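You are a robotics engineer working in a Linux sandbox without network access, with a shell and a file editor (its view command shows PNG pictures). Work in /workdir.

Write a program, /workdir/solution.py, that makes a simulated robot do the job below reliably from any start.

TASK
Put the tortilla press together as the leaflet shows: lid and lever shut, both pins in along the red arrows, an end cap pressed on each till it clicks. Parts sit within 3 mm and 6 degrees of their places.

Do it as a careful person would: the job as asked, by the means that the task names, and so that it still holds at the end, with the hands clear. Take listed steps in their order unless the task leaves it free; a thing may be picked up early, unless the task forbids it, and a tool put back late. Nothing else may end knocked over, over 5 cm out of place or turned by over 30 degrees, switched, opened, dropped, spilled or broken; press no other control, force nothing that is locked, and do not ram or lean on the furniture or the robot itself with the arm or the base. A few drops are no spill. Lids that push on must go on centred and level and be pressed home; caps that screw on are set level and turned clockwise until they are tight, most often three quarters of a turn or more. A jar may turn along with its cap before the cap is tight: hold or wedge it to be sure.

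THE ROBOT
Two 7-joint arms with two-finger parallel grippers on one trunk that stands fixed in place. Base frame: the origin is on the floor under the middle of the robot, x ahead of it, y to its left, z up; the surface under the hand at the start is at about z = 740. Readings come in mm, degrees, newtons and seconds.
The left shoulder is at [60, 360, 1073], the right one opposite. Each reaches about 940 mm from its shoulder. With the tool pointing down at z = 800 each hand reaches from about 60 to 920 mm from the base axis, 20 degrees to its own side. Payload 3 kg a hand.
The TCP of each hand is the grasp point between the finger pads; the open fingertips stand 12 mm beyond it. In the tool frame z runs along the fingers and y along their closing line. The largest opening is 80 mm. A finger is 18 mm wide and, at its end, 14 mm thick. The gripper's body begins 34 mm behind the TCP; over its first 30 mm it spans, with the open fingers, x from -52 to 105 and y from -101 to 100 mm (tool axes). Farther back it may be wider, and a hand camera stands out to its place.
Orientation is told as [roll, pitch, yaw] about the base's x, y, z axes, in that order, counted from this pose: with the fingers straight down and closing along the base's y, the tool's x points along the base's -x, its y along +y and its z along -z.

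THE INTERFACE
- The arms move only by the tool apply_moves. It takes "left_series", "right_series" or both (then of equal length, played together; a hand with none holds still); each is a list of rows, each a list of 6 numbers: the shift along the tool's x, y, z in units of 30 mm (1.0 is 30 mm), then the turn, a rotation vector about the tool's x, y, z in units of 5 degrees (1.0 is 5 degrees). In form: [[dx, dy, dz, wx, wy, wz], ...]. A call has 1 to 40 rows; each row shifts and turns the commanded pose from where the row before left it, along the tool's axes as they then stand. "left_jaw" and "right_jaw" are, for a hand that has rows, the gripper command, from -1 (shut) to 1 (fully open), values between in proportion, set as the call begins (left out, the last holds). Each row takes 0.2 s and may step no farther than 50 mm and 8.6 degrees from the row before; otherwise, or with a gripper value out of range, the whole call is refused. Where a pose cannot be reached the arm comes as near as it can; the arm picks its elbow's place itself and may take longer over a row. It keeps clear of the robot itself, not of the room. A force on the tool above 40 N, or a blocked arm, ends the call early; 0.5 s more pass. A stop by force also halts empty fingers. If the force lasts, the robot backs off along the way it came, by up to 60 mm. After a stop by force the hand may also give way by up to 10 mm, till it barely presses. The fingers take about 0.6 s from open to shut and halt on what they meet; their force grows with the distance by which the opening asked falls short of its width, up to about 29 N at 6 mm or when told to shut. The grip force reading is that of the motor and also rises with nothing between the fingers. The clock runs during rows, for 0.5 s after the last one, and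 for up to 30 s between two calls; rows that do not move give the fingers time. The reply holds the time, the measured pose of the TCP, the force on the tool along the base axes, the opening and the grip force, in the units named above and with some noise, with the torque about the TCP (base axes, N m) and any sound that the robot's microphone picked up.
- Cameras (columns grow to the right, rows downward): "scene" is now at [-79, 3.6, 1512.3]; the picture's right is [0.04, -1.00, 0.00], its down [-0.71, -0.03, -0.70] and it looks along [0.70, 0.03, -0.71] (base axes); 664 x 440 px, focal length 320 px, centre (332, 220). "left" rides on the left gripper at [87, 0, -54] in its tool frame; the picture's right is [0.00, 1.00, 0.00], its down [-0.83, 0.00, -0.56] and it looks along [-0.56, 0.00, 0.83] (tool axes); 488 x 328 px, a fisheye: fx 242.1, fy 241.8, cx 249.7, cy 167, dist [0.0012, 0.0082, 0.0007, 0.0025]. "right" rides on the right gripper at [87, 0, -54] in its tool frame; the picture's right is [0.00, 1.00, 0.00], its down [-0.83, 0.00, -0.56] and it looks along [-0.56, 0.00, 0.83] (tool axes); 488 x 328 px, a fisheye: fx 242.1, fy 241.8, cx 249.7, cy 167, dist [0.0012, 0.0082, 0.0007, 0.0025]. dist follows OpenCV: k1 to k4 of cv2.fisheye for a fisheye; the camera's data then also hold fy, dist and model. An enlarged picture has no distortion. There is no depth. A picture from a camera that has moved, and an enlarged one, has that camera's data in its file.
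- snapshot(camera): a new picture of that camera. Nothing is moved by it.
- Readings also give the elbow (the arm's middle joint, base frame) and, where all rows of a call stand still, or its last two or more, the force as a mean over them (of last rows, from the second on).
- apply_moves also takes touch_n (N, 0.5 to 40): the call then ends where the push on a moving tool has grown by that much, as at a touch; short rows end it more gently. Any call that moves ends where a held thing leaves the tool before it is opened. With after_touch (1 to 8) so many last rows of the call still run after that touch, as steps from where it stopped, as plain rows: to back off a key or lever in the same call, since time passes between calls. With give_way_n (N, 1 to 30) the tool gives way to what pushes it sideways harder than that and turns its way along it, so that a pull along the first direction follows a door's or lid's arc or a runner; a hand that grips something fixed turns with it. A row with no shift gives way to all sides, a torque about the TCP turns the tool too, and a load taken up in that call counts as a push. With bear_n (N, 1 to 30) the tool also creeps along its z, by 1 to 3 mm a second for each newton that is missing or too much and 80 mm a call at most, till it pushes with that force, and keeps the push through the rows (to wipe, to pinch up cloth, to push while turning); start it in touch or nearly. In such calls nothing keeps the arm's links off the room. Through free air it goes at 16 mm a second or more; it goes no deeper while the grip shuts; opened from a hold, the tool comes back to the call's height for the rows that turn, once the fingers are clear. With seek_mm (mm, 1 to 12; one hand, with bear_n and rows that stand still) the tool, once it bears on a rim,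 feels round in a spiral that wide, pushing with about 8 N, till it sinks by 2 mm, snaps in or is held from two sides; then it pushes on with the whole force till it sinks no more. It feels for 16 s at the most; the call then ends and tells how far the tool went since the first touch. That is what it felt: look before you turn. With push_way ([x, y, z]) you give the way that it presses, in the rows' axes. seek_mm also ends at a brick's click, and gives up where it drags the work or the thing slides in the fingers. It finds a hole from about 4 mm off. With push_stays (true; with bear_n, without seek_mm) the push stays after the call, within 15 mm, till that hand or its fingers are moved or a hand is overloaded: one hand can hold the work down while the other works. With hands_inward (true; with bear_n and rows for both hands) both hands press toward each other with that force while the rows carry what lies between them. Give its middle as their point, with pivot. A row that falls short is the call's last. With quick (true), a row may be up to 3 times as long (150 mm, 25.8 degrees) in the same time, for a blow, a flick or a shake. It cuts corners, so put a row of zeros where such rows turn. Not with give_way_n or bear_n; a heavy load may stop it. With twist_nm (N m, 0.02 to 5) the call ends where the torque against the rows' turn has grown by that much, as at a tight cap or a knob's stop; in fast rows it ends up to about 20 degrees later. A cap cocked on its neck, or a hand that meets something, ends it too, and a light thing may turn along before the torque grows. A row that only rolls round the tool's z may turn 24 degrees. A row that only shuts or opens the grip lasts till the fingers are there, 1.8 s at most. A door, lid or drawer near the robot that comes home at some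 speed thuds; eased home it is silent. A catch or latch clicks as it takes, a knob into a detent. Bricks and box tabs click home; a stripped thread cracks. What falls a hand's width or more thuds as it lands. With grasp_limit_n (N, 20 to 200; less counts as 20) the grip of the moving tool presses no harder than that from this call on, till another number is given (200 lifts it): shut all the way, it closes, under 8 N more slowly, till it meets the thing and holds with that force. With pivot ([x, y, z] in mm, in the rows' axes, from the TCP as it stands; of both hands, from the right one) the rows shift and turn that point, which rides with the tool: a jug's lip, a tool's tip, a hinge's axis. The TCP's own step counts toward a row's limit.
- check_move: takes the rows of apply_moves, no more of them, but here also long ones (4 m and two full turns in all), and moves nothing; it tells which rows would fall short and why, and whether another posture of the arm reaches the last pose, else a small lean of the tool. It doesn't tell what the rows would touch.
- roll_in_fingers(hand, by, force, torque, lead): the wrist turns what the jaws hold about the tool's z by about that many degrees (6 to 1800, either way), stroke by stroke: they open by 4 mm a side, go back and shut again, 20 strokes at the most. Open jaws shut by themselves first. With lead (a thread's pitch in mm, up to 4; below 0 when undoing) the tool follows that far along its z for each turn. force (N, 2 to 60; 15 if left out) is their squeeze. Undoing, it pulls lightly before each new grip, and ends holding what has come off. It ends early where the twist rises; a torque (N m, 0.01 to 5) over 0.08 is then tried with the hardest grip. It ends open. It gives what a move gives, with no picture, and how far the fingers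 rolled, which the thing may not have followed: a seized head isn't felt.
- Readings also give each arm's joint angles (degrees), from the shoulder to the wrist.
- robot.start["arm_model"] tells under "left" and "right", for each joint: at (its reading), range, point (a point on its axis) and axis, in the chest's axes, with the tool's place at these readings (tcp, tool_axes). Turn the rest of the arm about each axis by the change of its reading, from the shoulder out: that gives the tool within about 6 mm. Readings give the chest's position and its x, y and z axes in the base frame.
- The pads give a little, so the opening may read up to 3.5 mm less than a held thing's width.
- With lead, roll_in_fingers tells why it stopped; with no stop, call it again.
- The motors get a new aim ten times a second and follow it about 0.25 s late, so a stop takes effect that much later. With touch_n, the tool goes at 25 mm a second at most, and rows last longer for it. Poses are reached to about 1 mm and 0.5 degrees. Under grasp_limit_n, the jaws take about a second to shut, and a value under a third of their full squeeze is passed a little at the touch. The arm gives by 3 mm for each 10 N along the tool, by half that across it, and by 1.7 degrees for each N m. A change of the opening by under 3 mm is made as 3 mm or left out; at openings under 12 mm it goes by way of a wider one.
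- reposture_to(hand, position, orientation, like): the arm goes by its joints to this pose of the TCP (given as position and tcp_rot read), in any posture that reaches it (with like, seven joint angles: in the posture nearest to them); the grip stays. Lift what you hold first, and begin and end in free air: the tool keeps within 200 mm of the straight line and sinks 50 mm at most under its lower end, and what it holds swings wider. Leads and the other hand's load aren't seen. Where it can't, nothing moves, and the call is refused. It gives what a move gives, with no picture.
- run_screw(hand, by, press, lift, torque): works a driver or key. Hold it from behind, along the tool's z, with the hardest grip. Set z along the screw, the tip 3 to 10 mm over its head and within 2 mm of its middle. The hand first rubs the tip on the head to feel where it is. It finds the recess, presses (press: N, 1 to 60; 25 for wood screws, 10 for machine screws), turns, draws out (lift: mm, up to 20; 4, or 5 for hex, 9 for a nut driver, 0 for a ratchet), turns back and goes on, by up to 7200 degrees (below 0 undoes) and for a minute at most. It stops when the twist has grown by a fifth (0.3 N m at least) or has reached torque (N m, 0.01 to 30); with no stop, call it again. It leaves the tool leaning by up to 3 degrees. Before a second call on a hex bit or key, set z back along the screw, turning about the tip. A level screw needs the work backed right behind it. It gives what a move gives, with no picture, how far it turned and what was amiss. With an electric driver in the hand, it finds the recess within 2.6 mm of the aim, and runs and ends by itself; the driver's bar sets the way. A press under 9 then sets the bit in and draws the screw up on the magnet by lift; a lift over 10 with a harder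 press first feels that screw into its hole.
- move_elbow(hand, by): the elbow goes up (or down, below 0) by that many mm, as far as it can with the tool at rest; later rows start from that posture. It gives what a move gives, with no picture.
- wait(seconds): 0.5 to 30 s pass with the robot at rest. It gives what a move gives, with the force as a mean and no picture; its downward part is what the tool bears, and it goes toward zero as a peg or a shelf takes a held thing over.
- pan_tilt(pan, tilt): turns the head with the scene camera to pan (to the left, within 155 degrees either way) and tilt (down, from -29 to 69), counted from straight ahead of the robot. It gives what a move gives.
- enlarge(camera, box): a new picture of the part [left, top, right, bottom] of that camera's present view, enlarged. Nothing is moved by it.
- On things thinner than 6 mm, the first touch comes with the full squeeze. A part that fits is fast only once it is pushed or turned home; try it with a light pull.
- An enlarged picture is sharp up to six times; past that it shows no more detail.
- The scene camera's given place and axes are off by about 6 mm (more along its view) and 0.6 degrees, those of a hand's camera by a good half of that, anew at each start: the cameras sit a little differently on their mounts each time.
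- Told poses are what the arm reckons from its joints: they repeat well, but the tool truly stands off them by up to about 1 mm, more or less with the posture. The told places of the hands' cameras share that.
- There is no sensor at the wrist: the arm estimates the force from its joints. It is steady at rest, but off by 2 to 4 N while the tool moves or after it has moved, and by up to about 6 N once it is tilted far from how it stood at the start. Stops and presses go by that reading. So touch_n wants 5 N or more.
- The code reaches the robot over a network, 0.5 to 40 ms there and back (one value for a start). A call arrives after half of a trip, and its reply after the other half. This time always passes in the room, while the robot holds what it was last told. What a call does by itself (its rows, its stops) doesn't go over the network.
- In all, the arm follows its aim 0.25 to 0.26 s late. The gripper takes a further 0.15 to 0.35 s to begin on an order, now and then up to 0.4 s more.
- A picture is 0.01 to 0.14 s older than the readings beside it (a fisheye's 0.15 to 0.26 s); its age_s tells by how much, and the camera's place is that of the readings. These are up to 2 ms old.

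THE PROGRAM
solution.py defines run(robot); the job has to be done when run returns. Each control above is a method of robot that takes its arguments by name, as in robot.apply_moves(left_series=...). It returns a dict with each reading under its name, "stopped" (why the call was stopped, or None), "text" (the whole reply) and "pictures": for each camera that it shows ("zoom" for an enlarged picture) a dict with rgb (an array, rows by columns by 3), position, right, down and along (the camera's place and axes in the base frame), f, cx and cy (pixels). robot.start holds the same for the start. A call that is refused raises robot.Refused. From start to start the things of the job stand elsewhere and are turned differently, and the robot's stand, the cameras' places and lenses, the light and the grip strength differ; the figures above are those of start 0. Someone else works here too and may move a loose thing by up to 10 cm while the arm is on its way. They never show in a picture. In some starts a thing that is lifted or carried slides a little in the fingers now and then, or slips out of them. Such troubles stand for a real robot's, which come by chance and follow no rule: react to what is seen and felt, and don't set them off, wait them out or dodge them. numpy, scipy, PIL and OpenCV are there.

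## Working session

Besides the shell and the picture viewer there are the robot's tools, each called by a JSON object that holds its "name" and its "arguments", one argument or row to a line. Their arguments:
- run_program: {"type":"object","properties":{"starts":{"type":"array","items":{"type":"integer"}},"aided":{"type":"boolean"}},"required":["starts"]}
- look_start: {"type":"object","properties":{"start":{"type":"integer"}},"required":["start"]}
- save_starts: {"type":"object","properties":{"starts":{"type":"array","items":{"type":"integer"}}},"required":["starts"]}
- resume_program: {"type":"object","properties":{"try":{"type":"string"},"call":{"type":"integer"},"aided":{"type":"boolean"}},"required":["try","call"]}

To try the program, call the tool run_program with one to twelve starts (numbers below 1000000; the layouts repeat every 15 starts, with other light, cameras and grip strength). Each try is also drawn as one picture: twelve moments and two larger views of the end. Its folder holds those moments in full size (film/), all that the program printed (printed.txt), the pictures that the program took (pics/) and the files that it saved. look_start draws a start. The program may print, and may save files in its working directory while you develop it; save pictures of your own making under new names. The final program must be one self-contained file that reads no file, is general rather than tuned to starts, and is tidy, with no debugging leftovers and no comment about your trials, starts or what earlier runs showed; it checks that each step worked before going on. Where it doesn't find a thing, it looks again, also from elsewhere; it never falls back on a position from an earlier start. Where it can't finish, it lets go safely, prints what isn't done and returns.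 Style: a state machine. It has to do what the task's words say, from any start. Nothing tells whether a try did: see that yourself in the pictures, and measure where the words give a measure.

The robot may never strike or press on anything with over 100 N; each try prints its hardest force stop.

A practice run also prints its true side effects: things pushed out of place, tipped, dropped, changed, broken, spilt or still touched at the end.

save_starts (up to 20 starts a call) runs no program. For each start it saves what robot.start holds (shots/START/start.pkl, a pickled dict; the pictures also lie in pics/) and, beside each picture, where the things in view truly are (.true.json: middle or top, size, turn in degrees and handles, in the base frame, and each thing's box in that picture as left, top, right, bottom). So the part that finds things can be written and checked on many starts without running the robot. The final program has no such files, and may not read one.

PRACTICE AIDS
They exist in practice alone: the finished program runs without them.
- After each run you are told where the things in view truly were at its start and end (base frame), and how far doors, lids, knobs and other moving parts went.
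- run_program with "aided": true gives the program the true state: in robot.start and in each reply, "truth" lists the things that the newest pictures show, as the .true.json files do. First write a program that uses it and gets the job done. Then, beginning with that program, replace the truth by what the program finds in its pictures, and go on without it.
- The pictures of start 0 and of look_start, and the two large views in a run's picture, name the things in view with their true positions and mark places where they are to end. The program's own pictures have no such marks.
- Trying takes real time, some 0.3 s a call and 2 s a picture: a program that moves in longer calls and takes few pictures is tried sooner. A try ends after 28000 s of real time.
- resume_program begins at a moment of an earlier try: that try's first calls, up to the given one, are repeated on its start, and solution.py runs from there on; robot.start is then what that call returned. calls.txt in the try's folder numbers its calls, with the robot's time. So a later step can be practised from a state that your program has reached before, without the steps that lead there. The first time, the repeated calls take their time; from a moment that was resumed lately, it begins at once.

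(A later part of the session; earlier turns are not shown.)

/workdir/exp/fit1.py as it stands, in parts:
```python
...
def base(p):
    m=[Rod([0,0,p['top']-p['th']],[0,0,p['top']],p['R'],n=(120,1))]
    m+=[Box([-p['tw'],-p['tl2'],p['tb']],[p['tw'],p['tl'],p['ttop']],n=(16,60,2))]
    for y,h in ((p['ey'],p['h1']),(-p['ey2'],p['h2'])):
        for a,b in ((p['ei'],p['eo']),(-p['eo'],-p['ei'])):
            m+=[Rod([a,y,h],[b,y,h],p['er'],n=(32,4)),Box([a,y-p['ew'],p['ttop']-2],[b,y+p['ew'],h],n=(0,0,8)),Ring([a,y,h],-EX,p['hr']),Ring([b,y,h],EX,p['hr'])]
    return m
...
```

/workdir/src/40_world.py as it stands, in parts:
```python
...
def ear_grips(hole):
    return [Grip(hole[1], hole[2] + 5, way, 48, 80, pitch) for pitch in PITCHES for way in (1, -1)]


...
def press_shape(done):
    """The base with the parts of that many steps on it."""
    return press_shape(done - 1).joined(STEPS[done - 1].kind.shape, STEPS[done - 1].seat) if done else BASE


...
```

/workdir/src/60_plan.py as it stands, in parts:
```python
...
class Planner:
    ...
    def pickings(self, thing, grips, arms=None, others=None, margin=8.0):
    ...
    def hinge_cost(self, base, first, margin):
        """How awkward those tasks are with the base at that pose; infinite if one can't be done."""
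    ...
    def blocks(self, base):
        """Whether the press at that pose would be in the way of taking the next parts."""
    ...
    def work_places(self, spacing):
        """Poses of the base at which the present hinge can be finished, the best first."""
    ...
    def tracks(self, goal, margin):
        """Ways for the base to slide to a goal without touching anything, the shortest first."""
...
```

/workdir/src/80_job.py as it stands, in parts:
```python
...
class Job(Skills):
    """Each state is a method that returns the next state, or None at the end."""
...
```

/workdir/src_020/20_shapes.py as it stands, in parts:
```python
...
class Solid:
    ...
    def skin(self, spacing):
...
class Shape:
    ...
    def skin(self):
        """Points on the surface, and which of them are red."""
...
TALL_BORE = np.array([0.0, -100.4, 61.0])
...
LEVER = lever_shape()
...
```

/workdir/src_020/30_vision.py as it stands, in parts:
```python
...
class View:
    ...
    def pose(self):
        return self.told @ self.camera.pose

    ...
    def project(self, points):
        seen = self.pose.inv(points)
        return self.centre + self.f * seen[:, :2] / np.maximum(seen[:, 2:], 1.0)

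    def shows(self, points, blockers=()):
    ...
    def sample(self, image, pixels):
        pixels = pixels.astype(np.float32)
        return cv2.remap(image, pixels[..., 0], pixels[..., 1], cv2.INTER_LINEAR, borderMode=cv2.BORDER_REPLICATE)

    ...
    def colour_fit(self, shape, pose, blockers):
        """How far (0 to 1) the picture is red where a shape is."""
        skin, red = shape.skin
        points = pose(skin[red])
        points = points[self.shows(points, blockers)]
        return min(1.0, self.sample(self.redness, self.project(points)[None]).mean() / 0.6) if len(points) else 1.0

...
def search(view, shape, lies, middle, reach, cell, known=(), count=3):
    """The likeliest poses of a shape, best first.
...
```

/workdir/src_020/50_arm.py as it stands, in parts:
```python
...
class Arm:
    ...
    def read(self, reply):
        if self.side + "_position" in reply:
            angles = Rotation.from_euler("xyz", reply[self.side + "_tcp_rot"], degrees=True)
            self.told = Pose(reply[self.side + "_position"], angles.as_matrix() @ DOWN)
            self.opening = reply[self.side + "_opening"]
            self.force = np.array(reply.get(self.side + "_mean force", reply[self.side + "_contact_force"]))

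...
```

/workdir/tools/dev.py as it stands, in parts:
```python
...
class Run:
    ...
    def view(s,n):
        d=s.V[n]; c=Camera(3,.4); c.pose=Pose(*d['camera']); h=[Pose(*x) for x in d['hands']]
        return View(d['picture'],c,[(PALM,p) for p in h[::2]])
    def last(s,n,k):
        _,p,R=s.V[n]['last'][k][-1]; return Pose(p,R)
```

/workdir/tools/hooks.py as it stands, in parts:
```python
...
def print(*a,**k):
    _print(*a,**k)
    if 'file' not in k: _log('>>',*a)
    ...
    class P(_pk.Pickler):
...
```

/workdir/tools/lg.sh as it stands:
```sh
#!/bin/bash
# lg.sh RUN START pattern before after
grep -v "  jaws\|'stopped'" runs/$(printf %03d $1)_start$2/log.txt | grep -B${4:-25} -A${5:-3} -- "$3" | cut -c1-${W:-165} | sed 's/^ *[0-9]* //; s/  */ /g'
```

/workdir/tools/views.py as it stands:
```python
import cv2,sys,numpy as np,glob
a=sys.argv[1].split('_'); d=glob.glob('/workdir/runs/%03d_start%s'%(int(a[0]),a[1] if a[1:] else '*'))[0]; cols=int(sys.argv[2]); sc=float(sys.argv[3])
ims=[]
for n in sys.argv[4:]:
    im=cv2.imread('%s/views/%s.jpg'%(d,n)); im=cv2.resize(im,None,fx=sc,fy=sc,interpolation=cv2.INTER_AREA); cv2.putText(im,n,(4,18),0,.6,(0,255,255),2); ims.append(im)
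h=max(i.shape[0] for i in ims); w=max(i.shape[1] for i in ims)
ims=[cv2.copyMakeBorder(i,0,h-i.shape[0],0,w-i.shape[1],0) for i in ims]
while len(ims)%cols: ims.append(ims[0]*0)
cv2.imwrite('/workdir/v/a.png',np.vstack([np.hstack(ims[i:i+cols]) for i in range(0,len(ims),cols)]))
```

{"name": "run_program", "arguments": {
  "starts": [6,12,2,4],
  "aided": true
}}

```text
start 6: the program ran to its end; ended at 666 s after 437 calls; force stops 0; side effects: none; picture: runs/021_start6/film.png
truly, at the start (base frame, mm): press base middle [808.0, 80.0, 776.0], turned -44.0 degrees; press lid middle [881.0, 397.0, 753.0], turned 71.0 degrees; press lever middle [795.0, -360.0, 756.0], turned -55.0 degrees; hinge pin middle [740.0, -129.0, 770.0], turned 6.0 degrees; hinge pin middle [810.0, -122.0, 770.0], turned 6.0 degrees; end cap middle [685.0, 375.0, 769.0], turned 163.0 degrees; end cap middle [668.0, 317.0, 769.0], turned 163.0 degrees; cap rest middle [677.0, 346.0, 751.0], turned -107.0 degrees; pin rest middle [775.0, -128.0, 755.0], turned -84.0 degrees; lever rest middle [827.0, -270.0, 751.0], turned -105.0 degrees
truly, at the end (base frame, mm): press base middle [662.0, 141.0, 776.0], turned -103.0 degrees; press lid middle [677.0, 139.0, 781.0], turned -104.0 degrees; press lever middle [779.0, 482.0, 756.0], turned -91.0 degrees; hinge pin middle [758.0, 118.0, 782.0], turned 165.0 degrees; hinge pin middle [810.0, -122.0, 770.0], turned 6.0 degrees; end cap middle [766.0, 150.0, 782.0], turned 166.0 degrees; end cap middle [668.0, 317.0, 769.0], turned 163.0 degrees; cap rest middle [677.0, 346.0, 751.0], turned -107.0 degrees
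Setback: the lid is not where it was seen.
Setback: the lever is not in its seat.
Setback: the base is not where it was seen.
Setback: the lever slipped out of the left hand.
Setback: there is no place for the base where the hands can work.
Setback: there is no place for the base where the hands can work.
Setback: there is no place for the base where the hands can work.
Setback: there is no place for the base where the hands can work.
Not done: lever, pin of the lever, cap of the lever.

start 12: the program ran to its end; ended at 1285 s after 783 calls; force stops 0; side effects: press base on the floor; press lid on the floor; press lever on the floor; cap rest on the floor; press pin0 on the floor; press cap0 on the floor; picture: runs/021_start12/film.png
truly, at the start (base frame, mm): press base middle [699.0, 27.0, 776.0], turned 136.0 degrees; press lid middle [826.0, 324.0, 753.0], turned 122.0 degrees; press lever middle [919.0, -179.0, 756.0], turned 20.0 degrees; hinge pin middle [711.0, -190.0, 770.0], turned 1.0 degrees; hinge pin middle [781.0, -188.0, 770.0], turned 1.0 degrees; end cap middle [631.0, 292.0, 769.0], turned 176.0 degrees; end cap middle [627.0, 232.0, 769.0], turned 176.0 degrees; cap rest middle [629.0, 262.0, 751.0], turned -94.0 degrees; pin rest middle [746.0, -192.0, 755.0], turned -89.0 degrees; lever rest middle [800.0, -311.0, 751.0], turned -92.0 degrees
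truly, at the end (base frame, mm): press base middle [263.0, 249.0, 37.0], turned -109.0 degrees; press lid middle [90.0, 306.0, 29.0], turned -107.0 degrees; press lever middle [265.0, 257.0, 13.0], turned -111.0 degrees; hinge pin middle [170.0, 282.0, 28.0], turned -1.0 degrees; hinge pin middle [359.0, 221.0, 15.0], turned 31.0 degrees; end cap middle [370.0, 251.0, 22.0], turned 21.0 degrees; end cap middle [180.0, 313.0, 35.0], turned -12.0 degrees; blue salsa cup middle [369.0, 820.0, 763.0], turned 90.0 degrees
Setback: the lever had to be laid down elsewhere first.
Setback: the lever is not in its seat.
Setback: the base is not where it was seen.
Setback: the base was not found.
Setback: the base was not found.
Setback: the base was not found.
Setback: the base was not found.
Setback: the lever slipped out of the left hand.
Not done: lever, pin of the lever, cap of the lever.

start 2: the program ran to its end; ended at 848 s after 555 calls; force stops 0; side effects: none; picture: runs/021_start2/film.png
truly, at the start (base frame, mm): press base middle [727.0, 147.0, 776.0], turned 0.0 degrees; press lid middle [764.0, 426.0, 753.0], turned 88.0 degrees; press lever middle [678.0, -259.0, 760.0], turned 104.0 degrees; hinge pin middle [610.0, -33.0, 770.0], turned -2.0 degrees; hinge pin middle [680.0, -35.0, 770.0], turned -2.0 degrees; end cap middle [596.0, 389.0, 769.0], turned 164.0 degrees; end cap middle [579.0, 332.0, 769.0], turned 164.0 degrees; cap rest middle [588.0, 360.0, 751.0], turned -106.0 degrees; lever rest middle [663.0, -199.0, 751.0], turned -109.0 degrees; pin rest middle [644.0, -36.0, 755.0], turned -92.0 degrees
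truly, at the end (base frame, mm): press base middle [665.0, 114.0, 776.0], turned -99.0 degrees; press lid middle [681.0, 112.0, 781.0], turned -99.0 degrees; press lever middle [667.0, 114.0, 808.0], turned -99.0 degrees; hinge pin middle [568.0, 129.0, 800.0], turned -9.0 degrees; hinge pin middle [764.0, 99.0, 782.0], turned -9.0 degrees; end cap middle [573.0, 162.0, 800.0], turned 171.0 degrees; end cap middle [769.0, 132.0, 782.0], turned -8.0 degrees; cap rest middle [586.0, 361.0, 751.0], turned -106.0 degrees; yellow tin middle [650.0, -730.0, 749.0], turned -84.0 degrees
Setback: the lid slipped out of the left hand.
Setback: the right hand missed the lever.
The lid lies 1.0 mm and the lever 0.3 mm off the middle.
The press is put together.

start 4: the program ran to its end; ended at 1058 s after 700 calls; force stops 0; side effects: none; picture: runs/021_start4/film.png
truly, at the start (base frame, mm): press base middle [741.0, 70.0, 776.0], turned -94.0 degrees; press lid middle [734.0, 292.0, 753.0], turned -175.0 degrees; press lever middle [654.0, -312.0, 756.0], turned -117.0 degrees; hinge pin middle [701.0, -109.0, 770.0], turned -17.0 degrees; hinge pin middle [768.0, -129.0, 770.0], turned -17.0 degrees; end cap middle [569.0, 359.0, 769.0], turned -173.0 degrees; end cap middle [577.0, 299.0, 769.0], turned -173.0 degrees; cap rest middle [574.0, 329.0, 751.0], turned -82.0 degrees; lever rest middle [710.0, -238.0, 751.0], turned -87.0 degrees; pin rest middle [733.0, -121.0, 755.0], turned -107.0 degrees
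truly, at the end (base frame, mm): press base middle [671.0, 76.0, 776.0], turned -109.0 degrees; press lid middle [685.0, 70.0, 781.0], turned -108.0 degrees; press lever middle [672.0, 75.0, 808.0], turned -109.0 degrees; hinge pin middle [764.0, 44.0, 782.0], turned -19.0 degrees; hinge pin middle [768.0, -129.0, 770.0], turned -17.0 degrees; end cap middle [569.0, 359.0, 769.0], turned -173.0 degrees; end cap middle [775.0, 75.0, 782.0], turned 161.0 degrees; cap rest middle [574.0, 329.0, 751.0], turned -82.0 degrees
Setback: the lever is not in its seat.
Setback: the lever is not in its seat.
Setback: the lever is not in its seat.
Setback: the lever is not in its seat.
Setback: the lever is not in its seat.
Setback: the lever is not in its seat.
Setback: the lever is not in its seat.
Setback: the lever is not in its seat.
Not done: lever, pin of the lever, cap of the lever.
```

```bash
cd /workdir && W=190 tools/lg.sh 21 12 "not in its seat" 26 50 | grep -v "^fit v\[[0-9, ]*\] LEVER" ; tail -1 runs/021_start2/log.txt
```

```text
 fit v[82] BASE 0.57 158mm d(1.8,0.0)
 ears [1.4 0.8 0.6]
 travel right (541.0, 34.0, 855.9 | -179.7, 25.0, -110.9) e [-0.5 0.5 1.2]
 fit v[83] BASE 0.75 195mm d(1.3,0.0)
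 ears [0.1 1. 0.7]
 feel right (550.1, 56.8, 806.1 | -179.7, 25.0, -110.9) e [ 0.7 -0.6 0.2] F [ 0.07 -2.58 1.06]
 feel right (553.7, 66.1, 806.1 | -179.7, 25.0, -110.9) e [-0.1 -0.3 0.2] F [-0.54 -3.5 1.2 ]
 feel left (592.6, 166.8, 809.9 | -179.5, -35.8, -111.4) e [-0.3 0.1 0.5] F [ 0.07 -0.45 -0.82]
 fit v[84] CAP 0.79 108mm d(0.2,2.1)
 load (-0.0, -0.7, -0.1 | -2.8, -0.1, -0.2)
 fit v[84] BASE 0.51 77mm d(0.9,0.0)
 ears [0.8 0.7 0.1]
 feel left (585.1, 148.7, 809.2 | -179.5, -37.9, -111.2) e [0.4 1.5 0.6] F [ 3.17 3.41 -0.47]
 both (array([585.6, 150.4, 809.9]), array([ 3.93, 5.33, -0.72]), 16.8) (array([554.1, 65.4, 806.1]), array([-1.94, -8.85, 1.2 ]), 0.0)
 both (array([585.8, 150.6, 809.9]), array([ 3.88, 7.99, -0.88]), 16.8) (array([554.1, 65.5, 806.1]), array([ -4.44, -13.18, 0.9 ]), 0.0)
 both (array([585.6, 150.5, 810.1]), array([ 5.53, 10.21, -1.27]), 16.8) (array([554.4, 65.6, 805.7]), array([ -7.33, -17.3 , 2.07]), 0.0)
 ! {'heard': 'snap'}
 both (array([585.7, 149.7, 809.8]), array([ 6.69, 12.31, -2.71]), 16.8) (array([554.4, 66. , 805.5]), array([ -8.24, -19.26, 2.65]), 0.0)
 both (array([585.8, 149.7, 809.6]), array([ 2.95, 2.87, -0.17]), 16.8) (array([553.8, 65.6, 806.4]), array([ 0.46, -6.19, 0.95]), 0.0)
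CHECK done 5 call 553
 travel left (560.8, 103.1, 903.1 | -180.0, 0.0, -166.1) e [0.3 0.3 0.1]
 travel left (569.1, 124.6, 903.1 | 180.0, 0.0, 123.9) e [-0.1 -0.4 -0.2]
 fit v[85, 86] BASE 0.70 1648mm d(1.5,0.1) LID 0.61 1069mm d(0.4,0.1) PIN 0.68 88mm d(0.4,0.0) CAP 0.81 91mm d(0.3,0.0) LEVER 0.59 743mm d(1.2,0.5)
 fit v[85, 86] BASE 0.70 1625mm d(0.3,0.1) LID 0.73 1200mm d(1.4,0.1) PIN 0.70 85mm d(1.3,0.1) CAP 0.75 91mm d(1.3,0.1) LEVER 0.60 749mm d(0.9,0.4)
 press (665.0, 75.8, 740.4 | 0.3, -0.0, -111.0) truth-est [-0.9 -0.2 -0.4] (0.9, 0.1, 28.0 | -0.0, 0.0, -0.1)
 seated lever False (0.2, -100.3, 59.6 | 0.0, 0.0, -0.1) [-1.4 0.3 0.1]
>> Setback: the lever is not in its seat.
PLAN done 3 call 560
FETCH done 3 call 560
 travel left (596.4, 108.0, 960.2 | 180.0, 0.0, 154.8) e [ 0.1 0.4 -0.1]
 fit v[87] PRESS 0.77 1413mm d(0.6,0.1)
 fit v[87] PRESS 0.64 1428mm d(1.4,0.2)
 fit v[87] BASE 0.78 846mm d(0.7,0.0) LID 0.79 757mm d(0.4,0.8) PIN 0.70 74mm d(0.8,0.0) CAP 0.88 90mm d(0.3,0.0)
 fit v[87] BASE 0.78 870mm d(0.1,0.0) LID 0.77 754mm d(0.5,0.0) PIN 0.69 71mm d(0.5,0.0) CAP 0.88 90mm d(0.6,0.0)
 press (665.0, 75.8, 740.4 | 0.3, -0.1, -110.9) truth-est [-1. -0.3 -0.4] (0.9, -0.1, 27.9 | -0.0, -0.0, 0.8)
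 travel left (602.1, 104.9, 983.0 | 180.0, 0.0, 154.8) e [-0.4 0. -0.2]
 fit v[88] LEVER 0.73 456mm d(6.3,2.2)
 fit v[88] LEVER 0.47 558mm d(7.9,6.8)
 fit v[88] LEVER 0.69 501mm d(2.3,4.3)
 fit v[88] LEVER 0.52 493mm d(14.6,3.7)
 fit v[88] LEVER 0.52 525mm d(7.3,3.0)
 fit v[88] LEVER 0.38 493mm d(6.2,3.3)
 fit v[88] LEVER 0.59 571mm d(7.2,4.2)
 fit v[88] LEVER 0.37 486mm d(5.4,1.2)
 fit v[88] LEVER 0.75 521mm d(0.1,1.6)
 fit v[88] LEVER 0.73 493mm d(6.1,3.8)
 fit v[88] LEVER 0.73 495mm d(2.5,2.7)
 fit v[88] LEVER 0.75 513mm d(2.6,0.5)
 fit v[88] LEVER 0.70 509mm d(7.3,2.8)
 fit v[88] LEVER 0.75 513mm d(0.0,0.0)
 at lever (575.0, 110.2, 791.8 | 2.1, -1.2, -111.6) truth-est [-4.3 1.6 5.5]
 travel left (623.5, 93.2, 890.8 | -178.8, 2.1, 158.4) e [-0.2 0.3 0.5]
 fit v[88, 89] LEVER 0.73 1018mm d(1.7,1.1)
 fit v[88, 89] LEVER 0.71 986mm d(6.5,4.1)
 fit v[88, 89] LEVER 0.73 1042mm d(2.4,0.8)
 fit v[88, 89] LEVER 0.72 1042mm d(6.4,0.3)
 fit v[88, 89] LEVER 0.72 1042mm d(11.1,0.2)
 fit v[89] LEVER 0.73 511mm d(0.3,0.2)
 at lever (574.3, 110.5, 790.2 | 3.0, -2.0, -111.8) truth-est [-3.4 1.2 5.4]
 feel left (624.0, 92.2, 830.1 | -178.0, 3.0, 158.3) e [ 0. 0.7 -0.4] F [0. 0.85 0.48]
 fit v[88, 89, 90] LEVER 0.72 1507mm d(7.3,1.5)
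 fit v[88, 89, 90] LEVER 0.70 1409mm d(4.0,3.3)
 fit v[88, 89, 90] LEVER 0.68 1463mm d(1.7,1.7)
 fit v[88, 89, 90] LEVER 0.71 1511mm d(7.2,1.4)
 fit v[88, 89, 90] LEVER 0.63 1439mm d(5.1,2.6)
 fit v[90] LEVER 0.70 453mm d(0.4,0.9)
 at lever (571.4, 111.3, 797.0 | 2.4, -1.5, -111.4) truth-est [-0.9 0.1 -0.3]
 feel left (621.8, 92.3, 826.3 | -178.5, 2.4, 158.7) e [ 0.5 -0.2 -0.1] F [-1.4 0.59 -1.1 ]
 feel left (622.4, 91.5, 806.3 | -178.5, 2.4, 158.7) e [-0.4 -0.3 -0.5] F [-0.53 0.72 -1.28]
 feel left (622.8, 91.4, 831.7 | -178.4, 2.9, 158.3) e [ 0.5 0.2 -1.9] F [ 2.37 0.1 -7.38]
SET_DOWN done 3 call 585
 travel left (622.6, 92.2, 877.2 | -179.7, 0.8, 159.3) e [-0.3 0.4 2.4]
 fit v[91] LEVER 0.75 322mm d(5.3,3.7)
 load (-0.1, 0.5, -5.1 | 3.2, 0.2, -0.4)
 fit v[91] BASE 0.21 134mm d(0.8,0.0)
>> Setback: the base is not where it was seen.
RECOVER done 3 call 588
 1021 END calls 555 {'apply_moves': (355, 800), 'wait': (88, 89), 'snapshot': (4, 2), 'enlarge': (108, 91)}
```

```bash
cd /workdir && W=190 tools/lg.sh 21 4 "not in its seat" 16 0 | head -36
```

```text
 fit v[54] LEVER 0.80 351mm d(0.5,0.5)
 load (-0.1, -2.2, -0.1 | -2.0, -0.2, -0.1)
 fit v[54] BASE 0.66 236mm d(0.3,0.0)
 ears [ 0.4 -0.3 0.2]
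 fit v[55] LEVER 0.77 350mm d(0.3,0.6)
 load (-0.2, -2.2, -0.3 | -1.5, 0.1, -0.1)
 fit v[55] BASE 0.64 258mm d(0.1,0.0)
 ears [ 0.4 -0.3 0.2]
 feel right (610.8, 96.1, 807.4 | 180.0, 1.6, 160.7) touch e [-0.3 0.4 1.6] F [-3.4 -0.4 3.5]
CHECK done 3 call 335
 travel right (572.9, 83.7, 937.7 | -180.0, 0.0, -164.4) e [ 0.5 -0.1 -0.1]
 travel right (578.8, 119.2, 937.7 | 180.0, 0.0, 145.6) e [-0.4 -0.1 0.6]
 fit v[56, 57] BASE 0.76 1715mm d(0.9,0.1) LID 0.83 1247mm d(0.2,0.3) PIN 0.69 134mm d(0.3,0.0) CAP 0.00 0mm d(0.0,0.0) LEVER 0.67 872mm d(1.2,0.3)
 fit v[56, 57] BASE 0.76 1852mm d(0.2,0.0) LID 0.81 1255mm d(0.6,0.1) PIN 0.68 128mm d(0.9,0.1) CAP 0.00 0mm d(1.0,0.1) LEVER 0.67 908mm d(0.2,0.3)
 press (671.5, 75.4, 740.0 | 0.1, 0.1, -109.3) truth-est [0.5 0.4 0. ] (0.2, 0.1, 27.9 | -0.0, -0.0, 0.2)
 seated lever False (0.0, -101.4, 60.8 | 0.0, -0.1, 0.2) [-0.2 1. 0.2]
>> Setback: the lever is not in its seat.
--
 load (0.1, -0.8, 2.8 | -0.3, 0.5, 0.1)
 fit v[62] BASE 0.69 213mm d(1.0,0.0)
 ears [ 0.2 -0.9 0.2]
 feel left (628.9, 90.1, 834.3 | -179.6, 0.4, 160.7) e [-0.4 -0.2 0.1] F [-1.06 0.88 2.01]
 fit v[63] LEVER 0.76 383mm d(0.1,0.9)
 load (0.2, -0.8, 2.7 | -0.4, -0.3, 0.0)
 fit v[63] BASE 0.57 168mm d(0.8,0.0)
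 ears [ 0.4 -0.2 0.5]
 feel left (629.5, 89.8, 804.8 | 179.6, 0.5, 160.8) e [ 1.2 -0.3 2.5] F [-2.12 1.44 3.95]
CHECK done 3 call 385
 travel right (573.9, 83.2, 938.6 | -180.0, 0.0, -164.2) e [-0.3 0. -0.7]
 travel right (579.6, 118.7, 938.6 | 180.0, 0.0, 145.8) e [ 0.5 0.6 -0.1]
 fit v[64, 65] BASE 0.75 1775mm d(1.1,0.1) LID 0.76 1270mm d(0.4,0.3) PIN 0.57 133mm d(0.2,0.0) CAP 0.00 0mm d(0.0,0.0) LEVER 0.64 924mm d(1.1,0.4)
 fit v[64, 65] BASE 0.75 1831mm d(0.2,0.0) LID 0.81 1271mm d(1.1,0.7) PIN 0.67 124mm d(1.1,0.1) CAP 0.00 0mm d(1.1,0.1) LEVER 0.65 918mm d(1.0,0.1)
 press (671.7, 75.4, 740.1 | 0.1, 0.1, -109.3) truth-est [ 0.4 0.3 -0.1] (0.2, 0.1, 27.9 | -0.0, -0.0, -0.9)
 seated lever False (0.4, -98.8, 62.1 | 0.5, -0.3, 0.2) [1.1 1.6 0.6]
>> Setback: the lever is not in its seat.
--
```

```bash
cd /workdir && W=190 tools/lg.sh 21 2 "Setback" 14 6 | grep -v "^ fit v"; echo ======; W=190 tools/lg.sh 21 6 "Setback: the l" 16 4 | grep -v "^ fit v"; echo; W=150 tools/lg.sh 21 6 "no place" 5 0 | head -8
```

```text
 at lid (777.8, 426.0, 741.3 | 0.3, -0.1, 87.6) truth-est [ 0.6 -0.6 -1.4]
 travel left (738.5, 427.5, 858.5 | 179.9, -0.3, 177.6) e [-0.1 1. 0.1]
 at lid (778.0, 426.1, 741.6 | 0.2, -0.1, 87.6) truth-est [ 0.5 -0.7 -1.7]
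 feel left (738.2, 427.7, 798.8 | 179.9, -0.2, 177.6) e [ 0.1 -0.6 -1.1] F [ 1.22 -1.6 2.25]
 at lid (778.3, 426.1, 741.8 | 0.1, -0.1, 87.6) truth-est [ 0.2 -0.7 -1.8]
 feel left (738.4, 427.7, 788.9 | 179.9, -0.1, 177.6) e [-0.1 -0.2 0. ] F [ 1.67 -0.89 1.18]
 feel left (738.3, 427.7, 768.9 | 179.9, -0.1, 177.6) e [-0.1 -0.2 -0.7] F [0.13 0.85 0.94]
 feel left (738.1, 427.7, 794.4 | -180.0, -0.1, 177.1) e [ 0.1 0.4 -0.7] F [ 1.16 0.13 -4.16]
SET_DOWN done 0 call 106
>> Setback: the lid slipped out of the left hand.
RECOVER done 0 call 107
 feel left (738.0, 420.6, 890.7 | -180.0, -0.3, 173.0) e [ 0. -0.5 -0.3] F [ 2. 0.34 -2.09]
SURVEY done 0 call 108
CALIBRATE done 0 call 117
RESUME done 0 call 117
 travel left (595.2, 143.2, 959.7 | 180.0, 0.0, 157.9) e [2. 0.2 0.3]
--
 at lever (806.8, -233.7, 782.4 | -168.9, -14.3, -81.5) truth-est [-33.3 -4.5 3. ]
 feel right (779.4, -229.7, 813.5 | 165.7, -1.0, 8.8) e [-0.4 0.3 0.3] F [-1.1 -0.37 0.11]
 at lever (788.7, -233.0, 767.2 | -171.4, -12.7, -79.1) truth-est [-14.9 -2.7 14.2]
 feel right (762.9, -232.7, 789.8 | 167.3, 1.4, 10.6) e [-0. -0.2 -0.4] F [-1.19 -0.16 -0.17]
 feel right (763.2, -237.2, 770.3 | 167.3, 1.4, 10.6) e [-0.5 0.1 -0.3] F [ 0.95 -0.87 0.55]
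>> Setback: the right hand missed the lever.
RECOVER done 3 call 345
 feel right (763.5, -236.8, 820.2 | 167.1, 1.5, 10.4) e [-0.2 -0.7 -0.1] F [-0.01 -0.35 -0.53]
SURVEY done 3 call 347
CALIBRATE done 3 call 356
RESUME done 3 call 356
 travel left (596.0, 143.5, 959.7 | 180.0, 0.0, 158.0) e [-2.2 -0.5 -0.3]
======
 press (720.6, 96.8, 739.0 | 0.2, 0.1, -109.7) truth-est [-1.5 0.9 1.1]
 travel left (823.8, 396.7, 914.5 | -180.0, 0.0, -177.3) e [-1.2 0.6 1.1]
 at lid (896.0, 391.7, 740.2 | 0.1, -0.2, 71.1) truth-est [-1.3 0.6 -0.3]
 travel left (844.1, 409.2, 857.3 | 179.8, -0.1, 161.1) e [ 1. -0.3 0.4]
 at lid (895.9, 392.0, 740.5 | 0.1, -0.2, 71.0) truth-est [-1.2 0.3 -0.5]
 feel left (844.0, 409.7, 797.6 | 179.8, -0.1, 161.0) e [ 0.2 -0.2 -1.5] F [-0.16 -1.01 1.52]
>> Setback: the lid is not where it was seen.
RECOVER done 0 call 91
 feel left (844.7, 409.5, 846.4 | 180.0, 0.0, 161.0) e [ 0.1 0. -0.6] F [ 0.85 -0.47 -1.21]
SURVEY done 0 call 93
CALIBRATE done 0 call 102
--
 load (0.0, 0.2, 0.1 | 0.6, 0.4, 0.0)
 ears [ 0. -0.4 0.2]
 feel right (677.1, 114.5, 836.0 | -179.6, -0.6, 160.9) e [-0. 0.1 0.6] F [-0.28 0.43 -0.42]
 load (-0.0, 0.3, -0.3 | 0.8, 0.1, -0.0)
 ears [-0. -0.3 0.1]
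 feel right (677.1, 114.5, 806.1 | -179.9, -0.8, 160.9) e [0.6 0.6 2.1] F [-1.34 -1.95 2.71]
CHECK done 3 call 337
 travel right (622.4, 107.7, 938.2 | -180.0, 0.0, -164.1) e [ 0.5 0.2 -0.5]
 travel right (628.1, 143.2, 938.2 | 180.0, 0.0, 145.9) e [ 0.4 -0.4 0. ]
 press (720.7, 99.2, 740.4 | -0.0, -0.0, -109.1) truth-est [-0.8 -0.6 -0.4] (-0.8, 0.0, 27.9 | -0.0, -0.0, -1.2)
 seated lever False (-1.1, -100.5, 60.7 | 0.7, 0.1, -0.2) [-0.3 1.1 0.7]
>> Setback: the lever is not in its seat.
PLAN done 3 call 343
FETCH done 3 call 343
 travel left (650.4, 127.0, 960.2 | 180.0, 0.0, 158.5) e [ 0.2 1.4 -2. ]
--
 load (0.6, -3.1, 6.0 | -5.4, 0.8, 0.2)
>> Setback: the base is not where it was seen.
RECOVER done 3 call 372
SURVEY done 3 call 372
CALIBRATE done 3 call 381
RESUME done 3 call 381
 travel right (605.7, 95.2, 959.9 | -180.0, 0.0, -140.2) e [ 1.6 -0.4 1. ]
 press (663.5, 141.8, 740.5 | -0.0, 0.1, -103.4) truth-est [-0.5 -1. -0.5] (-1.9, -0.2, 27.9 | 0.0, 0.0, -0.4)
PUT_ASIDE done 3 call 384
 travel left (737.1, 480.4, 805.5 | -179.2, 5.4, 179.8) e [-0. 1.8 0.1]
>> Setback: the lever slipped out of the left hand.
RECOVER done 3 call 386
 feel left (738.0, 480.6, 819.8 | -179.3, 5.2, 179.6) e [-0.2 0.4 -1.2] F [-0.46 -0.11 -1.02]
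SURVEY done 3 call 387
CALIBRATE done 3 call 397

 fit v[72] BASE 0.78 864mm d(1.3,0.3) LID 0.80 982mm d(0.6,0.5) PIN 0.72 28mm d(0.4,0.0) CAP 0.87 83mm d(0.2,0.0)
 fit v[72] BASE 0.77 891mm d(0.1,0.0) LID 0.78 982mm d(0.5,0.1) PIN 0.66 31mm d(0.9,0.3) CAP 0.87 83mm d(0.5,0.3)
 press (664.4, 139.5, 739.9 | -0.0, 0.0, -103.3) truth-est [-1.4 1.2 0.1] (-1.8, -0.4, 27.9 | -0.0, -0.0, -0.7)
PLAN done 3 call 400
MOVE_BASE done 3 call 400
>> Setback: there is no place for the base where the hands can work.
--
 fit v[75] BASE 0.76 880mm d(1.5,0.5) LID 0.79 996mm d(0.4,0.3) PIN 0.65 42mm d(0.7,0.0) CAP 0.86 108mm d(0.3,0.0)
```

```bash
cd /workdir && for f in runs/02[01]_start*/log.txt; do grep -v "  jaws\|'stopped'\|CARRY" $f | grep -B2 "SET_DOWN\|INSERT_PIN\|PUT_CAP" | grep "feel\|done" | awk '/feel/{a=b; b=$NF; sub(/\]/,"",b); if(b==""){b=$(NF-1)}} /SET_DOWN|INSERT_PIN|PUT_CAP/{printf "%s%s:%s>%s ", substr($2,1,3),$4,a,b}'; echo; done
```

```text
SET0:0.78>-3.27 INS1:-1.07>-2.69 PUT2:0.92>-0.78 SET3:-2.12>-3.92 SET3:0.8>-1.57 INS4:-0.22>-1.75 PUT5:0.73>-0.14 
SET0:-2.07>-5.19 INS1:1.04>-0.17 PUT2:-1.79>-2.42 SET3:1.54>-0.64 SET3:1.54>-0.64 SET3:1.57>-0.84 INS4:1.94>-1.69 INS4:1.94>-1.69 
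SET0:1.26>-4.39 INS1:1.3>-0.42 PUT2:0.98>0.39 SET3:0.98>0.39 SET3:0.09>-1.43 INS4:0.71>-0.48 PUT5:1.13>0.51 
SET0:1.59>-3.88 INS1:0.32>-2.15 PUT2:0.7>-2.3 SET3:-0.45>-2.22 
SET0:-0.83>-5.56 INS1:0.96>-2.07 PUT2:-1.24>-2.04 SET3:0.73>-1.75 INS4:0.53>-0.88 PUT5:-1.47>-3.18 SET3:-1.28>-7.38 
SET0:0.94>-4.16 SET0:2.5>-5.51 INS1:1.35>0.77 PUT2:-0.04>-2.5 SET3:-0.67>-0.87 INS4:0.4>-0.7 PUT5:0.53>-1.51 
SET0:1.4>-4.59 INS1:2.59>0.01 PUT2:3.25>1.87 SET3:2.86>-0.63 SET3:2.2>-1.16 SET3:0.22>-1.09 SET3:2.18>-1.17 SET3:1.5>-0.77 SET3:3.37>-0.48 SET3:2.79>-1.23 SET3:2.67>-0.96 
SET0:0.92>-4.23 INS1:0.36>-1.76 PUT2:-0.76>-1.27 SET3:-0.32>-2.73 SET3:-0.6>-7.36 
```

```bash
cd /workdir && W=120 tools/lg.sh 21 6 "lid is not where" 7 0;  W=140 tools/lg.sh 21 2 "missed the lever" 52 0 | head -42
```

```text
 travel left (844.1, 409.2, 857.3 | 179.8, -0.1, 161.1) e [ 1. -0.3 0.4]
 fit v[21, 22] LID 0.88 2024mm d(0.1,0.1)
 fit v[22] LID 0.91 1004mm d(0.3,0.1)
 at lid (895.9, 392.0, 740.5 | 0.1, -0.2, 71.0) truth-est [-1.2 0.3 -0.5]
 feel left (844.0, 409.7, 797.6 | 179.8, -0.1, 161.0) e [ 0.2 -0.2 -1.5] F [-0.16 -1.01 1.52]
 fit v[21, 22, 23] LID 0.63 2905mm d(0.3,0.1)
 fit v[23] LID 0.07 880mm d(0.3,0.5)
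>> Setback: the lid is not where it was seen.
 seated lid True (0.2, -0.1, 28.2 | 0.0, 0.2, 0.6) [0.2 0.8 0.7]
 fit v[54, 55] BASE 0.74 538mm d(0.3,0.2) LID 0.73 973mm d(0.1,0.4) PIN 0.74 133mm d(0.3,0.2)
 fit v[54, 55] BASE 0.73 538mm d(0.3,0.1) LID 0.73 973mm d(0.1,0.1) PIN 0.74 133mm d(0.3,0.2)
 press (666.7, 115.4, 740.7 | -0.0, -0.0, -99.3) truth-est [-0.7 -1.5 -0.7] (0.1, 0.0, 28.0 | -0.0, 0.0, 0.5)
 seated pin of the lid True (30.3, 98.0, 42.6 | -0.0, 0.0, 90.0) [0.3 0.4 0. ]
 fit v[54, 55] BASE 0.74 546mm d(0.3,0.2) LID 0.73 973mm d(0.0,0.4) PIN 0.74 133mm d(0.1,0.0) CAP 0.81 160mm d(0.9,1.0)
 fit v[54, 55] BASE 0.73 549mm d(0.3,0.2) LID 0.73 973mm d(0.1,0.1) PIN 0.73 131mm d(0.1,0.2) CAP 0.83 161mm d(0.4,0.4)
 press (666.7, 115.4, 740.7 | -0.0, -0.0, -99.3) truth-est [-0.7 -1.6 -0.7] (0.1, -0.0, 28.0 | 0.0, 0.0, 0.5)
 seated cap of the lid True (-33.4, 97.4, 42.9 | 0.7, -0.0, -89.6) [0.9 0.6 0.8]
PLAN done 3 call 320
FETCH done 3 call 320
 travel right (607.0, 69.5, 960.5 | -180.0, -0.0, -141.9) e [-0.4 -0.4 -2.3]
 fit v[56] PRESS 0.78 1838mm d(0.7,0.6)
 fit v[56] PRESS 0.58 1840mm d(0.9,0.3)
 fit v[56] BASE 0.74 1059mm d(0.6,0.0) LID 0.78 992mm d(0.2,0.1) PIN 0.70 88mm d(0.5,0.0) CAP 0.80 66mm d(0.1,0.0)
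 fit v[56] BASE 0.75 1090mm d(0.2,0.1) LID 0.78 1001mm d(0.8,0.0) PIN 0.71 88mm d(0.6,0.0) CAP 0.83 68mm d(0.6,0.0)
 press (666.3, 115.2, 739.9 | -0.0, 0.0, -98.8) truth-est [-0.3 -1.3 0.1] (-0.9, 0.1, 28.0 | 0.0, 0.0, 0.1)
 travel right (615.0, -266.8, 935.6 | -180.0, 0.0, -170.5) e [-0.9 0.1 0.7]
 fit v[57] LEVER 0.68 609mm d(4.8,4.1)
 fit v[57] LEVER 0.56 580mm d(9.8,7.3)
 fit v[57] LEVER 0.73 534mm d(7.5,6.1)
 fit v[57] LEVER 0.54 586mm d(9.6,6.4)
 fit v[57] LEVER 0.64 431mm d(10.1,6.4)
 fit v[57] LEVER 0.51 495mm d(8.8,3.7)
 fit v[57] LEVER 0.71 476mm d(4.1,7.6)
 fit v[57] LEVER 0.47 467mm d(4.9,9.5)
 fit v[57] LEVER 0.74 534mm d(1.2,2.7)
 fit v[57] LEVER 0.78 508mm d(2.7,4.5)
 fit v[57] LEVER 0.76 528mm d(1.2,3.0)
 fit v[57] LEVER 0.70 495mm d(3.4,7.2)
 fit v[57] LEVER 0.70 526mm d(8.6,1.9)
 fit v[57] LEVER 0.78 512mm d(0.3,0.6)
 at lever (788.5, -233.2, 750.6 | -174.2, -0.6, -77.6) truth-est [-13.4 -4.2 26.5]
FERRY done 3 call 327
 travel right (773.5, -252.6, 847.5 | -170.6, 4.1, 14.1) e [ 0.8 0.1 -0.4]
 fit v[58] LEVER 0.50 462mm d(36.4,15.0)
 fit v[58] LEVER 0.49 464mm d(34.3,14.0)
 fit v[58] LEVER 0.49 464mm d(33.9,14.6)
 fit v[58] LEVER 0.50 463mm d(31.5,12.5)
 fit v[58] LEVER 0.49 462mm d(29.5,11.4)
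 fit v[58] LEVER 0.50 462mm d(0.5,0.3)
 at lever (806.8, -233.7, 782.4 | -168.9, -14.3, -81.5) truth-est [-33.3 -4.5 3. ]
```

```bash
cd /workdir && python3 tools/views.py 21_2 3 0.7 57 58 60 && cp v/a.png v/b.png && python3 tools/views.py 21_6 3 0.7 22 23 && python3 - <<'E'
import cv2,numpy as np
a=cv2.imread('/workdir/v/a.png'); b=cv2.imread('/workdir/v/b.png'); cv2.imwrite('/workdir/v/a.png',np.vstack([b,a]))
E
grep -A12 "FETCH done 3" runs/021_start2/log.txt | grep "at lever"; grep "at lever" runs/021_start2/log.txt | tail -3; grep -A8 "lid is not where" runs/021_start6/log.txt | head -0; grep "at lid" runs/021_start6/log.txt | tail -2
```

```text
  680   at lever (784.6, -236.3, 753.4 | 0.2, -6.4, 102.1) truth-est [-8.4 -2.8 -1.7]
  689   at lever (775.4, -237.2, 755.5 | -2.0, -5.7, 103.0) truth-est [ 0.8 -0.7  0.1]
  695   at lever (775.7, -237.1, 756.2 | -2.0, -5.7, 103.0) truth-est [ 0.4 -0.8 -0.8]
  205   at lid (842.7, 342.2, 740.4 | 0.1, -0.1, 70.6) truth-est [-1.1  1.  -0.5]
  210   at lid (842.7, 342.4, 740.7 | 0.3, -0.1, 70.6) truth-est [-1.   0.9 -0.7]Traceback (most recent call last):
  File "<stdin>", line 2, in <module>
    return _nx.concatenate(arrs, 0, dtype=dtype, casting=casting)
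           ~~~~~~~~~~~~~~~^^^^^^^^^^^^^^^^^^^^^^^^^^^^^^^^^^^^^^^
ValueError: all the input array dimensions except for the concatenation axis must match exactly, but along dimension 1, the array at index 0 has size 1395 and the array at index 1 has size 1026
```

View /workdir/v/a.png

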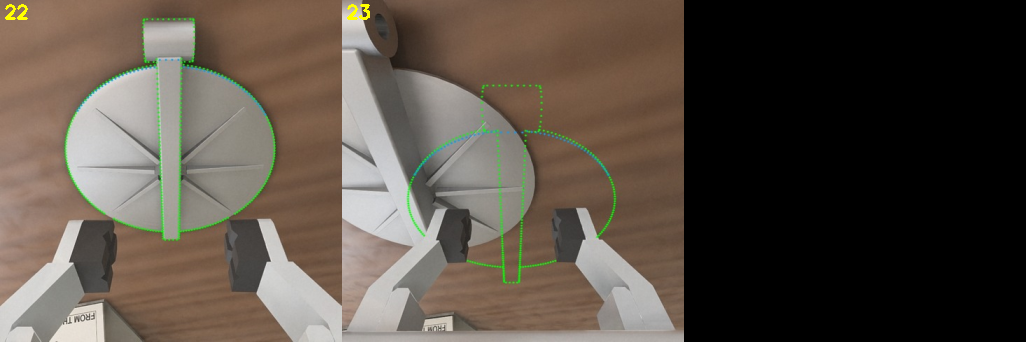

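```bash
cd /workdir && python3 tools/views.py 21_2 3 0.75 57 58 59; grep -n "fit v" runs/021_start2/log.txt | grep -A3 "v\[5[89]" | grep -v "v\[5[89]" | head -3
```

```text
350:  667    fit v[62] PRESS 0.74 1802mm d(0.5,0.2)
351:  667    fit v[62] PRESS 0.55 1833mm d(0.9,0.5)
352:  667    fit v[62] BASE 0.77 986mm d(0.7,0.0) LID 0.75 1015mm d(0.3,0.5) PIN 0.83 48mm d(0.5,0.0) CAP 0.77 87mm d(0.4,0.0)
```

View /workdir/v/a.png

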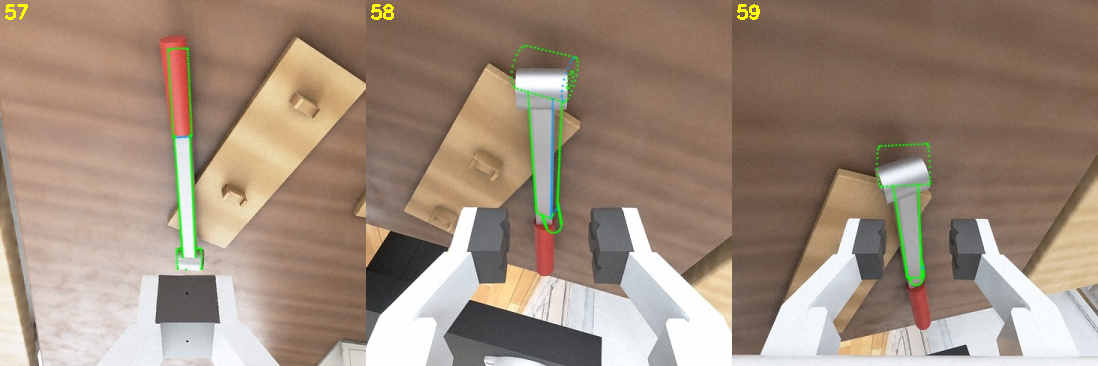

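```bash
cd /workdir && for k in lid lever pin cap; do echo -n "$k: "; grep -h -B1 "  at $k " runs/02[01]_start*/log.txt | grep "fit v" | awk '{print $4+0>0?$4:$5}' | sort -n | awk '{a[NR]=$1} END{for(i=1;i<=8;i++) printf "%s ",a[i]; print "... med",a[int(NR/2)],"n",NR}'; done
cat >> tools/dev.py <<'E'
def load_job(path):
    class R_: pass
    d={'robot':R_()}
    for k,v in list(globals().items()):
        if isinstance(v,(Kind,Shape,type)) and not k.startswith('_'): d[k]=v
        if isinstance(v,Kind):
            for i,g in enumerate([*v.grips,*v.spare_grips]): d[k,i]=g
    for i in range(1,7): d['press',i]=press_shape(i)
    class U(pickle.Unpickler):
        def persistent_load(s,k): return d[k]
    j=Job.__new__(Job); j.__dict__.update(U(open('/workdir/runs/'+path,'rb')).load()); return j
E
cat > /tmp/a.py <<'E'
exec(open('/workdir/tools/dev.py').read())
j=load_job('021_start6/states/400_move_base.pkl'); W=j.world; P=j.planner
for t in [W.table]+W.things: print(t.name,t.pose)
print(P.hinge_cost(W.base.pose,3,2),P.blocks(W.base.pose))
pl=list(P.work_places(18)); print(len(pl),pl[:3])
print(len(list(P.pickings(W.base,ear_grips(TALL_BORE)))))
for g in pl[:3]: print(len(list(itertools.islice(P.tracks(g,12),8))))
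E
python3 /tmp/a.py
```

```text
lid:         ... med  n 0
lever:         ... med  n 0
pin:         ... med  n 0
cap:         ... med  n 0
table (610.7, 81.9, 740.3 | 0.0, -0.0, -0.2)
base (664.4, 139.5, 739.9 | -0.0, 0.0, -103.3)
leaflet (1165.0, 34.8, 740.0 | 0.0, 0.0, -0.4)
lever (677.7, 484.6, 753.0 | -1.6, 3.8, -90.5)
lever rest (827.8, -270.6, 740.0 | 0.0, 0.0, 74.8)
pin rest (776.2, -127.6, 739.9 | -0.0, 0.0, 5.9)
cap rest (678.2, 347.9, 740.0 | 0.0, 0.0, 73.3)
pin (814.8, -151.3, 770.2 | -0.0, -0.0, 7.4)
cap (667.7, 318.9, 769.1 | 0.6, 0.0, 163.0)
inf False
8 [(720.0, 132.0, 739.9 | 0.0, 0.0, -100.0), (720.0, 150.0, 739.9 | 0.0, 0.0, -100.0), (720.0, 114.0, 739.9 | 0.0, 0.0, -100.0)]
25
0
0
0awk: cmd. line:1: {print $4+0>0?$4:$5}
awk: cmd. line:1:              ^ syntax error
awk: cmd. line:1: {print $4+0>0?$4:$5}
awk: cmd. line:1:              ^ syntax error
awk: cmd. line:1: {print $4+0>0?$4:$5}
awk: cmd. line:1:              ^ syntax error
awk: cmd. line:1: {print $4+0>0?$4:$5}
awk: cmd. line:1:              ^ syntax error
```

```bash
cd /workdir && cat > /tmp/b.py <<'E'
import glob,re,collections
D=collections.defaultdict(list)
for f in glob.glob('/workdir/runs/02[01]_start*/log.txt'):
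    L=open(f).read().split('\n')
    for a,b in zip(L,L[1:]):
        m=re.search(r'  at (\w+) ',b) or re.search(r'  (load|ears) ',b); n=re.search(r'\] (\w+) (\d\.\d\d) (\d+)mm',a)
        if m and n: D[m.group(1),n.group(1)].append(float(n.group(2)))
for k,v in D.items(): v.sort(); print(k,len(v),v[:8],v[len(v)//2])
E
python3 /tmp/b.py; cat > /tmp/a.py <<'E'
exec(open('/workdir/tools/dev.py').read())
for run,ns in (('021_start4',[50,51,52,56,57]),('021_start2',[57,58]),('020_start6',[73,74,75]),('021_start12',[50,51,52,85,86]),('020_start3',[50,51,52,53])):
    R=Run(run)
    for n in ns:
        if 'LEVER' not in R.V[n]['last']: continue
        v=R.view(n); pose=R.last(n,'LEVER'); skin,red=LEVER.skin; P=pose(skin[red]); P=P[v.shows(P)]
        if len(P)==0: continue
        ex=v.sample(v.image[...,0]-v.image[...,1:].max(2),v.project(P)[None])[0]
        print(run,n,len(P),np.percentile(ex,[10,30,50,70,90]).round(2),'bg90',np.percentile(v.image[...,0]-v.image[...,1:].max(2),[50,90]).round(2),'fit %.2f'%v.colour_fit(LEVER,pose,[]))
E
python3 /tmp/a.py
```

```text
('base', 'BASE') 21 [0.68, 0.7, 0.71, 0.73, 0.74, 0.75, 0.75, 0.75] 0.77
('lid', 'LID') 32 [0.82, 0.83, 0.83, 0.83, 0.84, 0.84, 0.85, 0.85] 0.89
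('load', 'LID') 18 [0.72, 0.75, 0.75, 0.75, 0.76, 0.77, 0.77, 0.77] 0.79
('pin', 'PIN') 39 [0.66, 0.66, 0.67, 0.67, 0.67, 0.68, 0.7, 0.71] 0.74
('load', 'PIN') 77 [0.62, 0.65, 0.66, 0.66, 0.66, 0.67, 0.68, 0.68] 0.76
('cap', 'CAP') 36 [0.75, 0.77, 0.78, 0.8, 0.8, 0.8, 0.8, 0.8] 0.82
('load', 'CAP') 36 [0.73, 0.73, 0.74, 0.75, 0.77, 0.77, 0.78, 0.79] 0.83
('base', 'PRESS') 21 [0.69, 0.7, 0.71, 0.71, 0.73, 0.73, 0.73, 0.73] 0.75
('lever', 'LEVER') 80 [0.5, 0.64, 0.65, 0.69, 0.7, 0.72, 0.72, 0.73] 0.78
('load', 'LEVER') 58 [0.62, 0.63, 0.64, 0.64, 0.69, 0.7, 0.71, 0.71] 0.75
('ears', 'BASE') 91 [0.5, 0.51, 0.51, 0.51, 0.56, 0.56, 0.57, 0.57] 0.7
021_start4 50 478 [0.23 0.35 0.5  0.66 0.75] bg90 [0.13 0.2 ] fit 0.81
021_start4 51 417 [0.04 0.13 0.39 0.57 0.65] bg90 [0.18 0.21] fit 0.61
021_start4 52 35 [-0.    0.    0.01  0.02  0.05] bg90 [0.18 0.22] fit 0.00
021_start4 56 478 [-0.    0.    0.01  0.04  0.39] bg90 [0.19 0.22] fit 0.12
021_start4 57 478 [0.03 0.08 0.42 0.59 0.69] bg90 [0.18 0.21] fit 0.67
021_start2 57 478 [0.57 0.64 0.69 0.79 0.87] bg90 [0.16 0.21] fit 1.00
021_start2 58 478 [0.03 0.08 0.15 0.17 0.59] bg90 [0.17 0.19] fit 0.18
020_start6 73 478 [0.4  0.55 0.61 0.66 0.75] bg90 [0.19 0.23] fit 1.00
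020_start6 74 478 [0.28 0.47 0.54 0.59 0.68] bg90 [0.16 0.22] fit 0.89
020_start6 75 478 [0.06 0.24 0.34 0.41 0.49] bg90 [0.19 0.23] fit 0.14
021_start12 50 478 [0.47 0.52 0.65 0.8  0.85] bg90 [0.11 0.19] fit 1.00
021_start12 51 478 [0.36 0.45 0.61 0.74 0.82] bg90 [0.14 0.2 ] fit 1.00
021_start12 85 467 [-0.08 -0.08 -0.07  0.2   0.53] bg90 [0.12 0.19] fit 0.19
021_start12 86 471 [-0.13 -0.12 -0.12  0.26  0.69] bg90 [0.08 0.16] fit 0.29
020_start3 50 478 [0.32 0.38 0.66 0.77 0.84] bg90 [0.22 0.26] fit 1.00
020_start3 52 478 [0.02 0.12 0.49 0.77 0.82] bg90 [0.19 0.27] fit 0.79
```

```bash
cd /workdir && python3 tools/views.py 21_4 2 0.8 56 57
```

```text
(no output)
```

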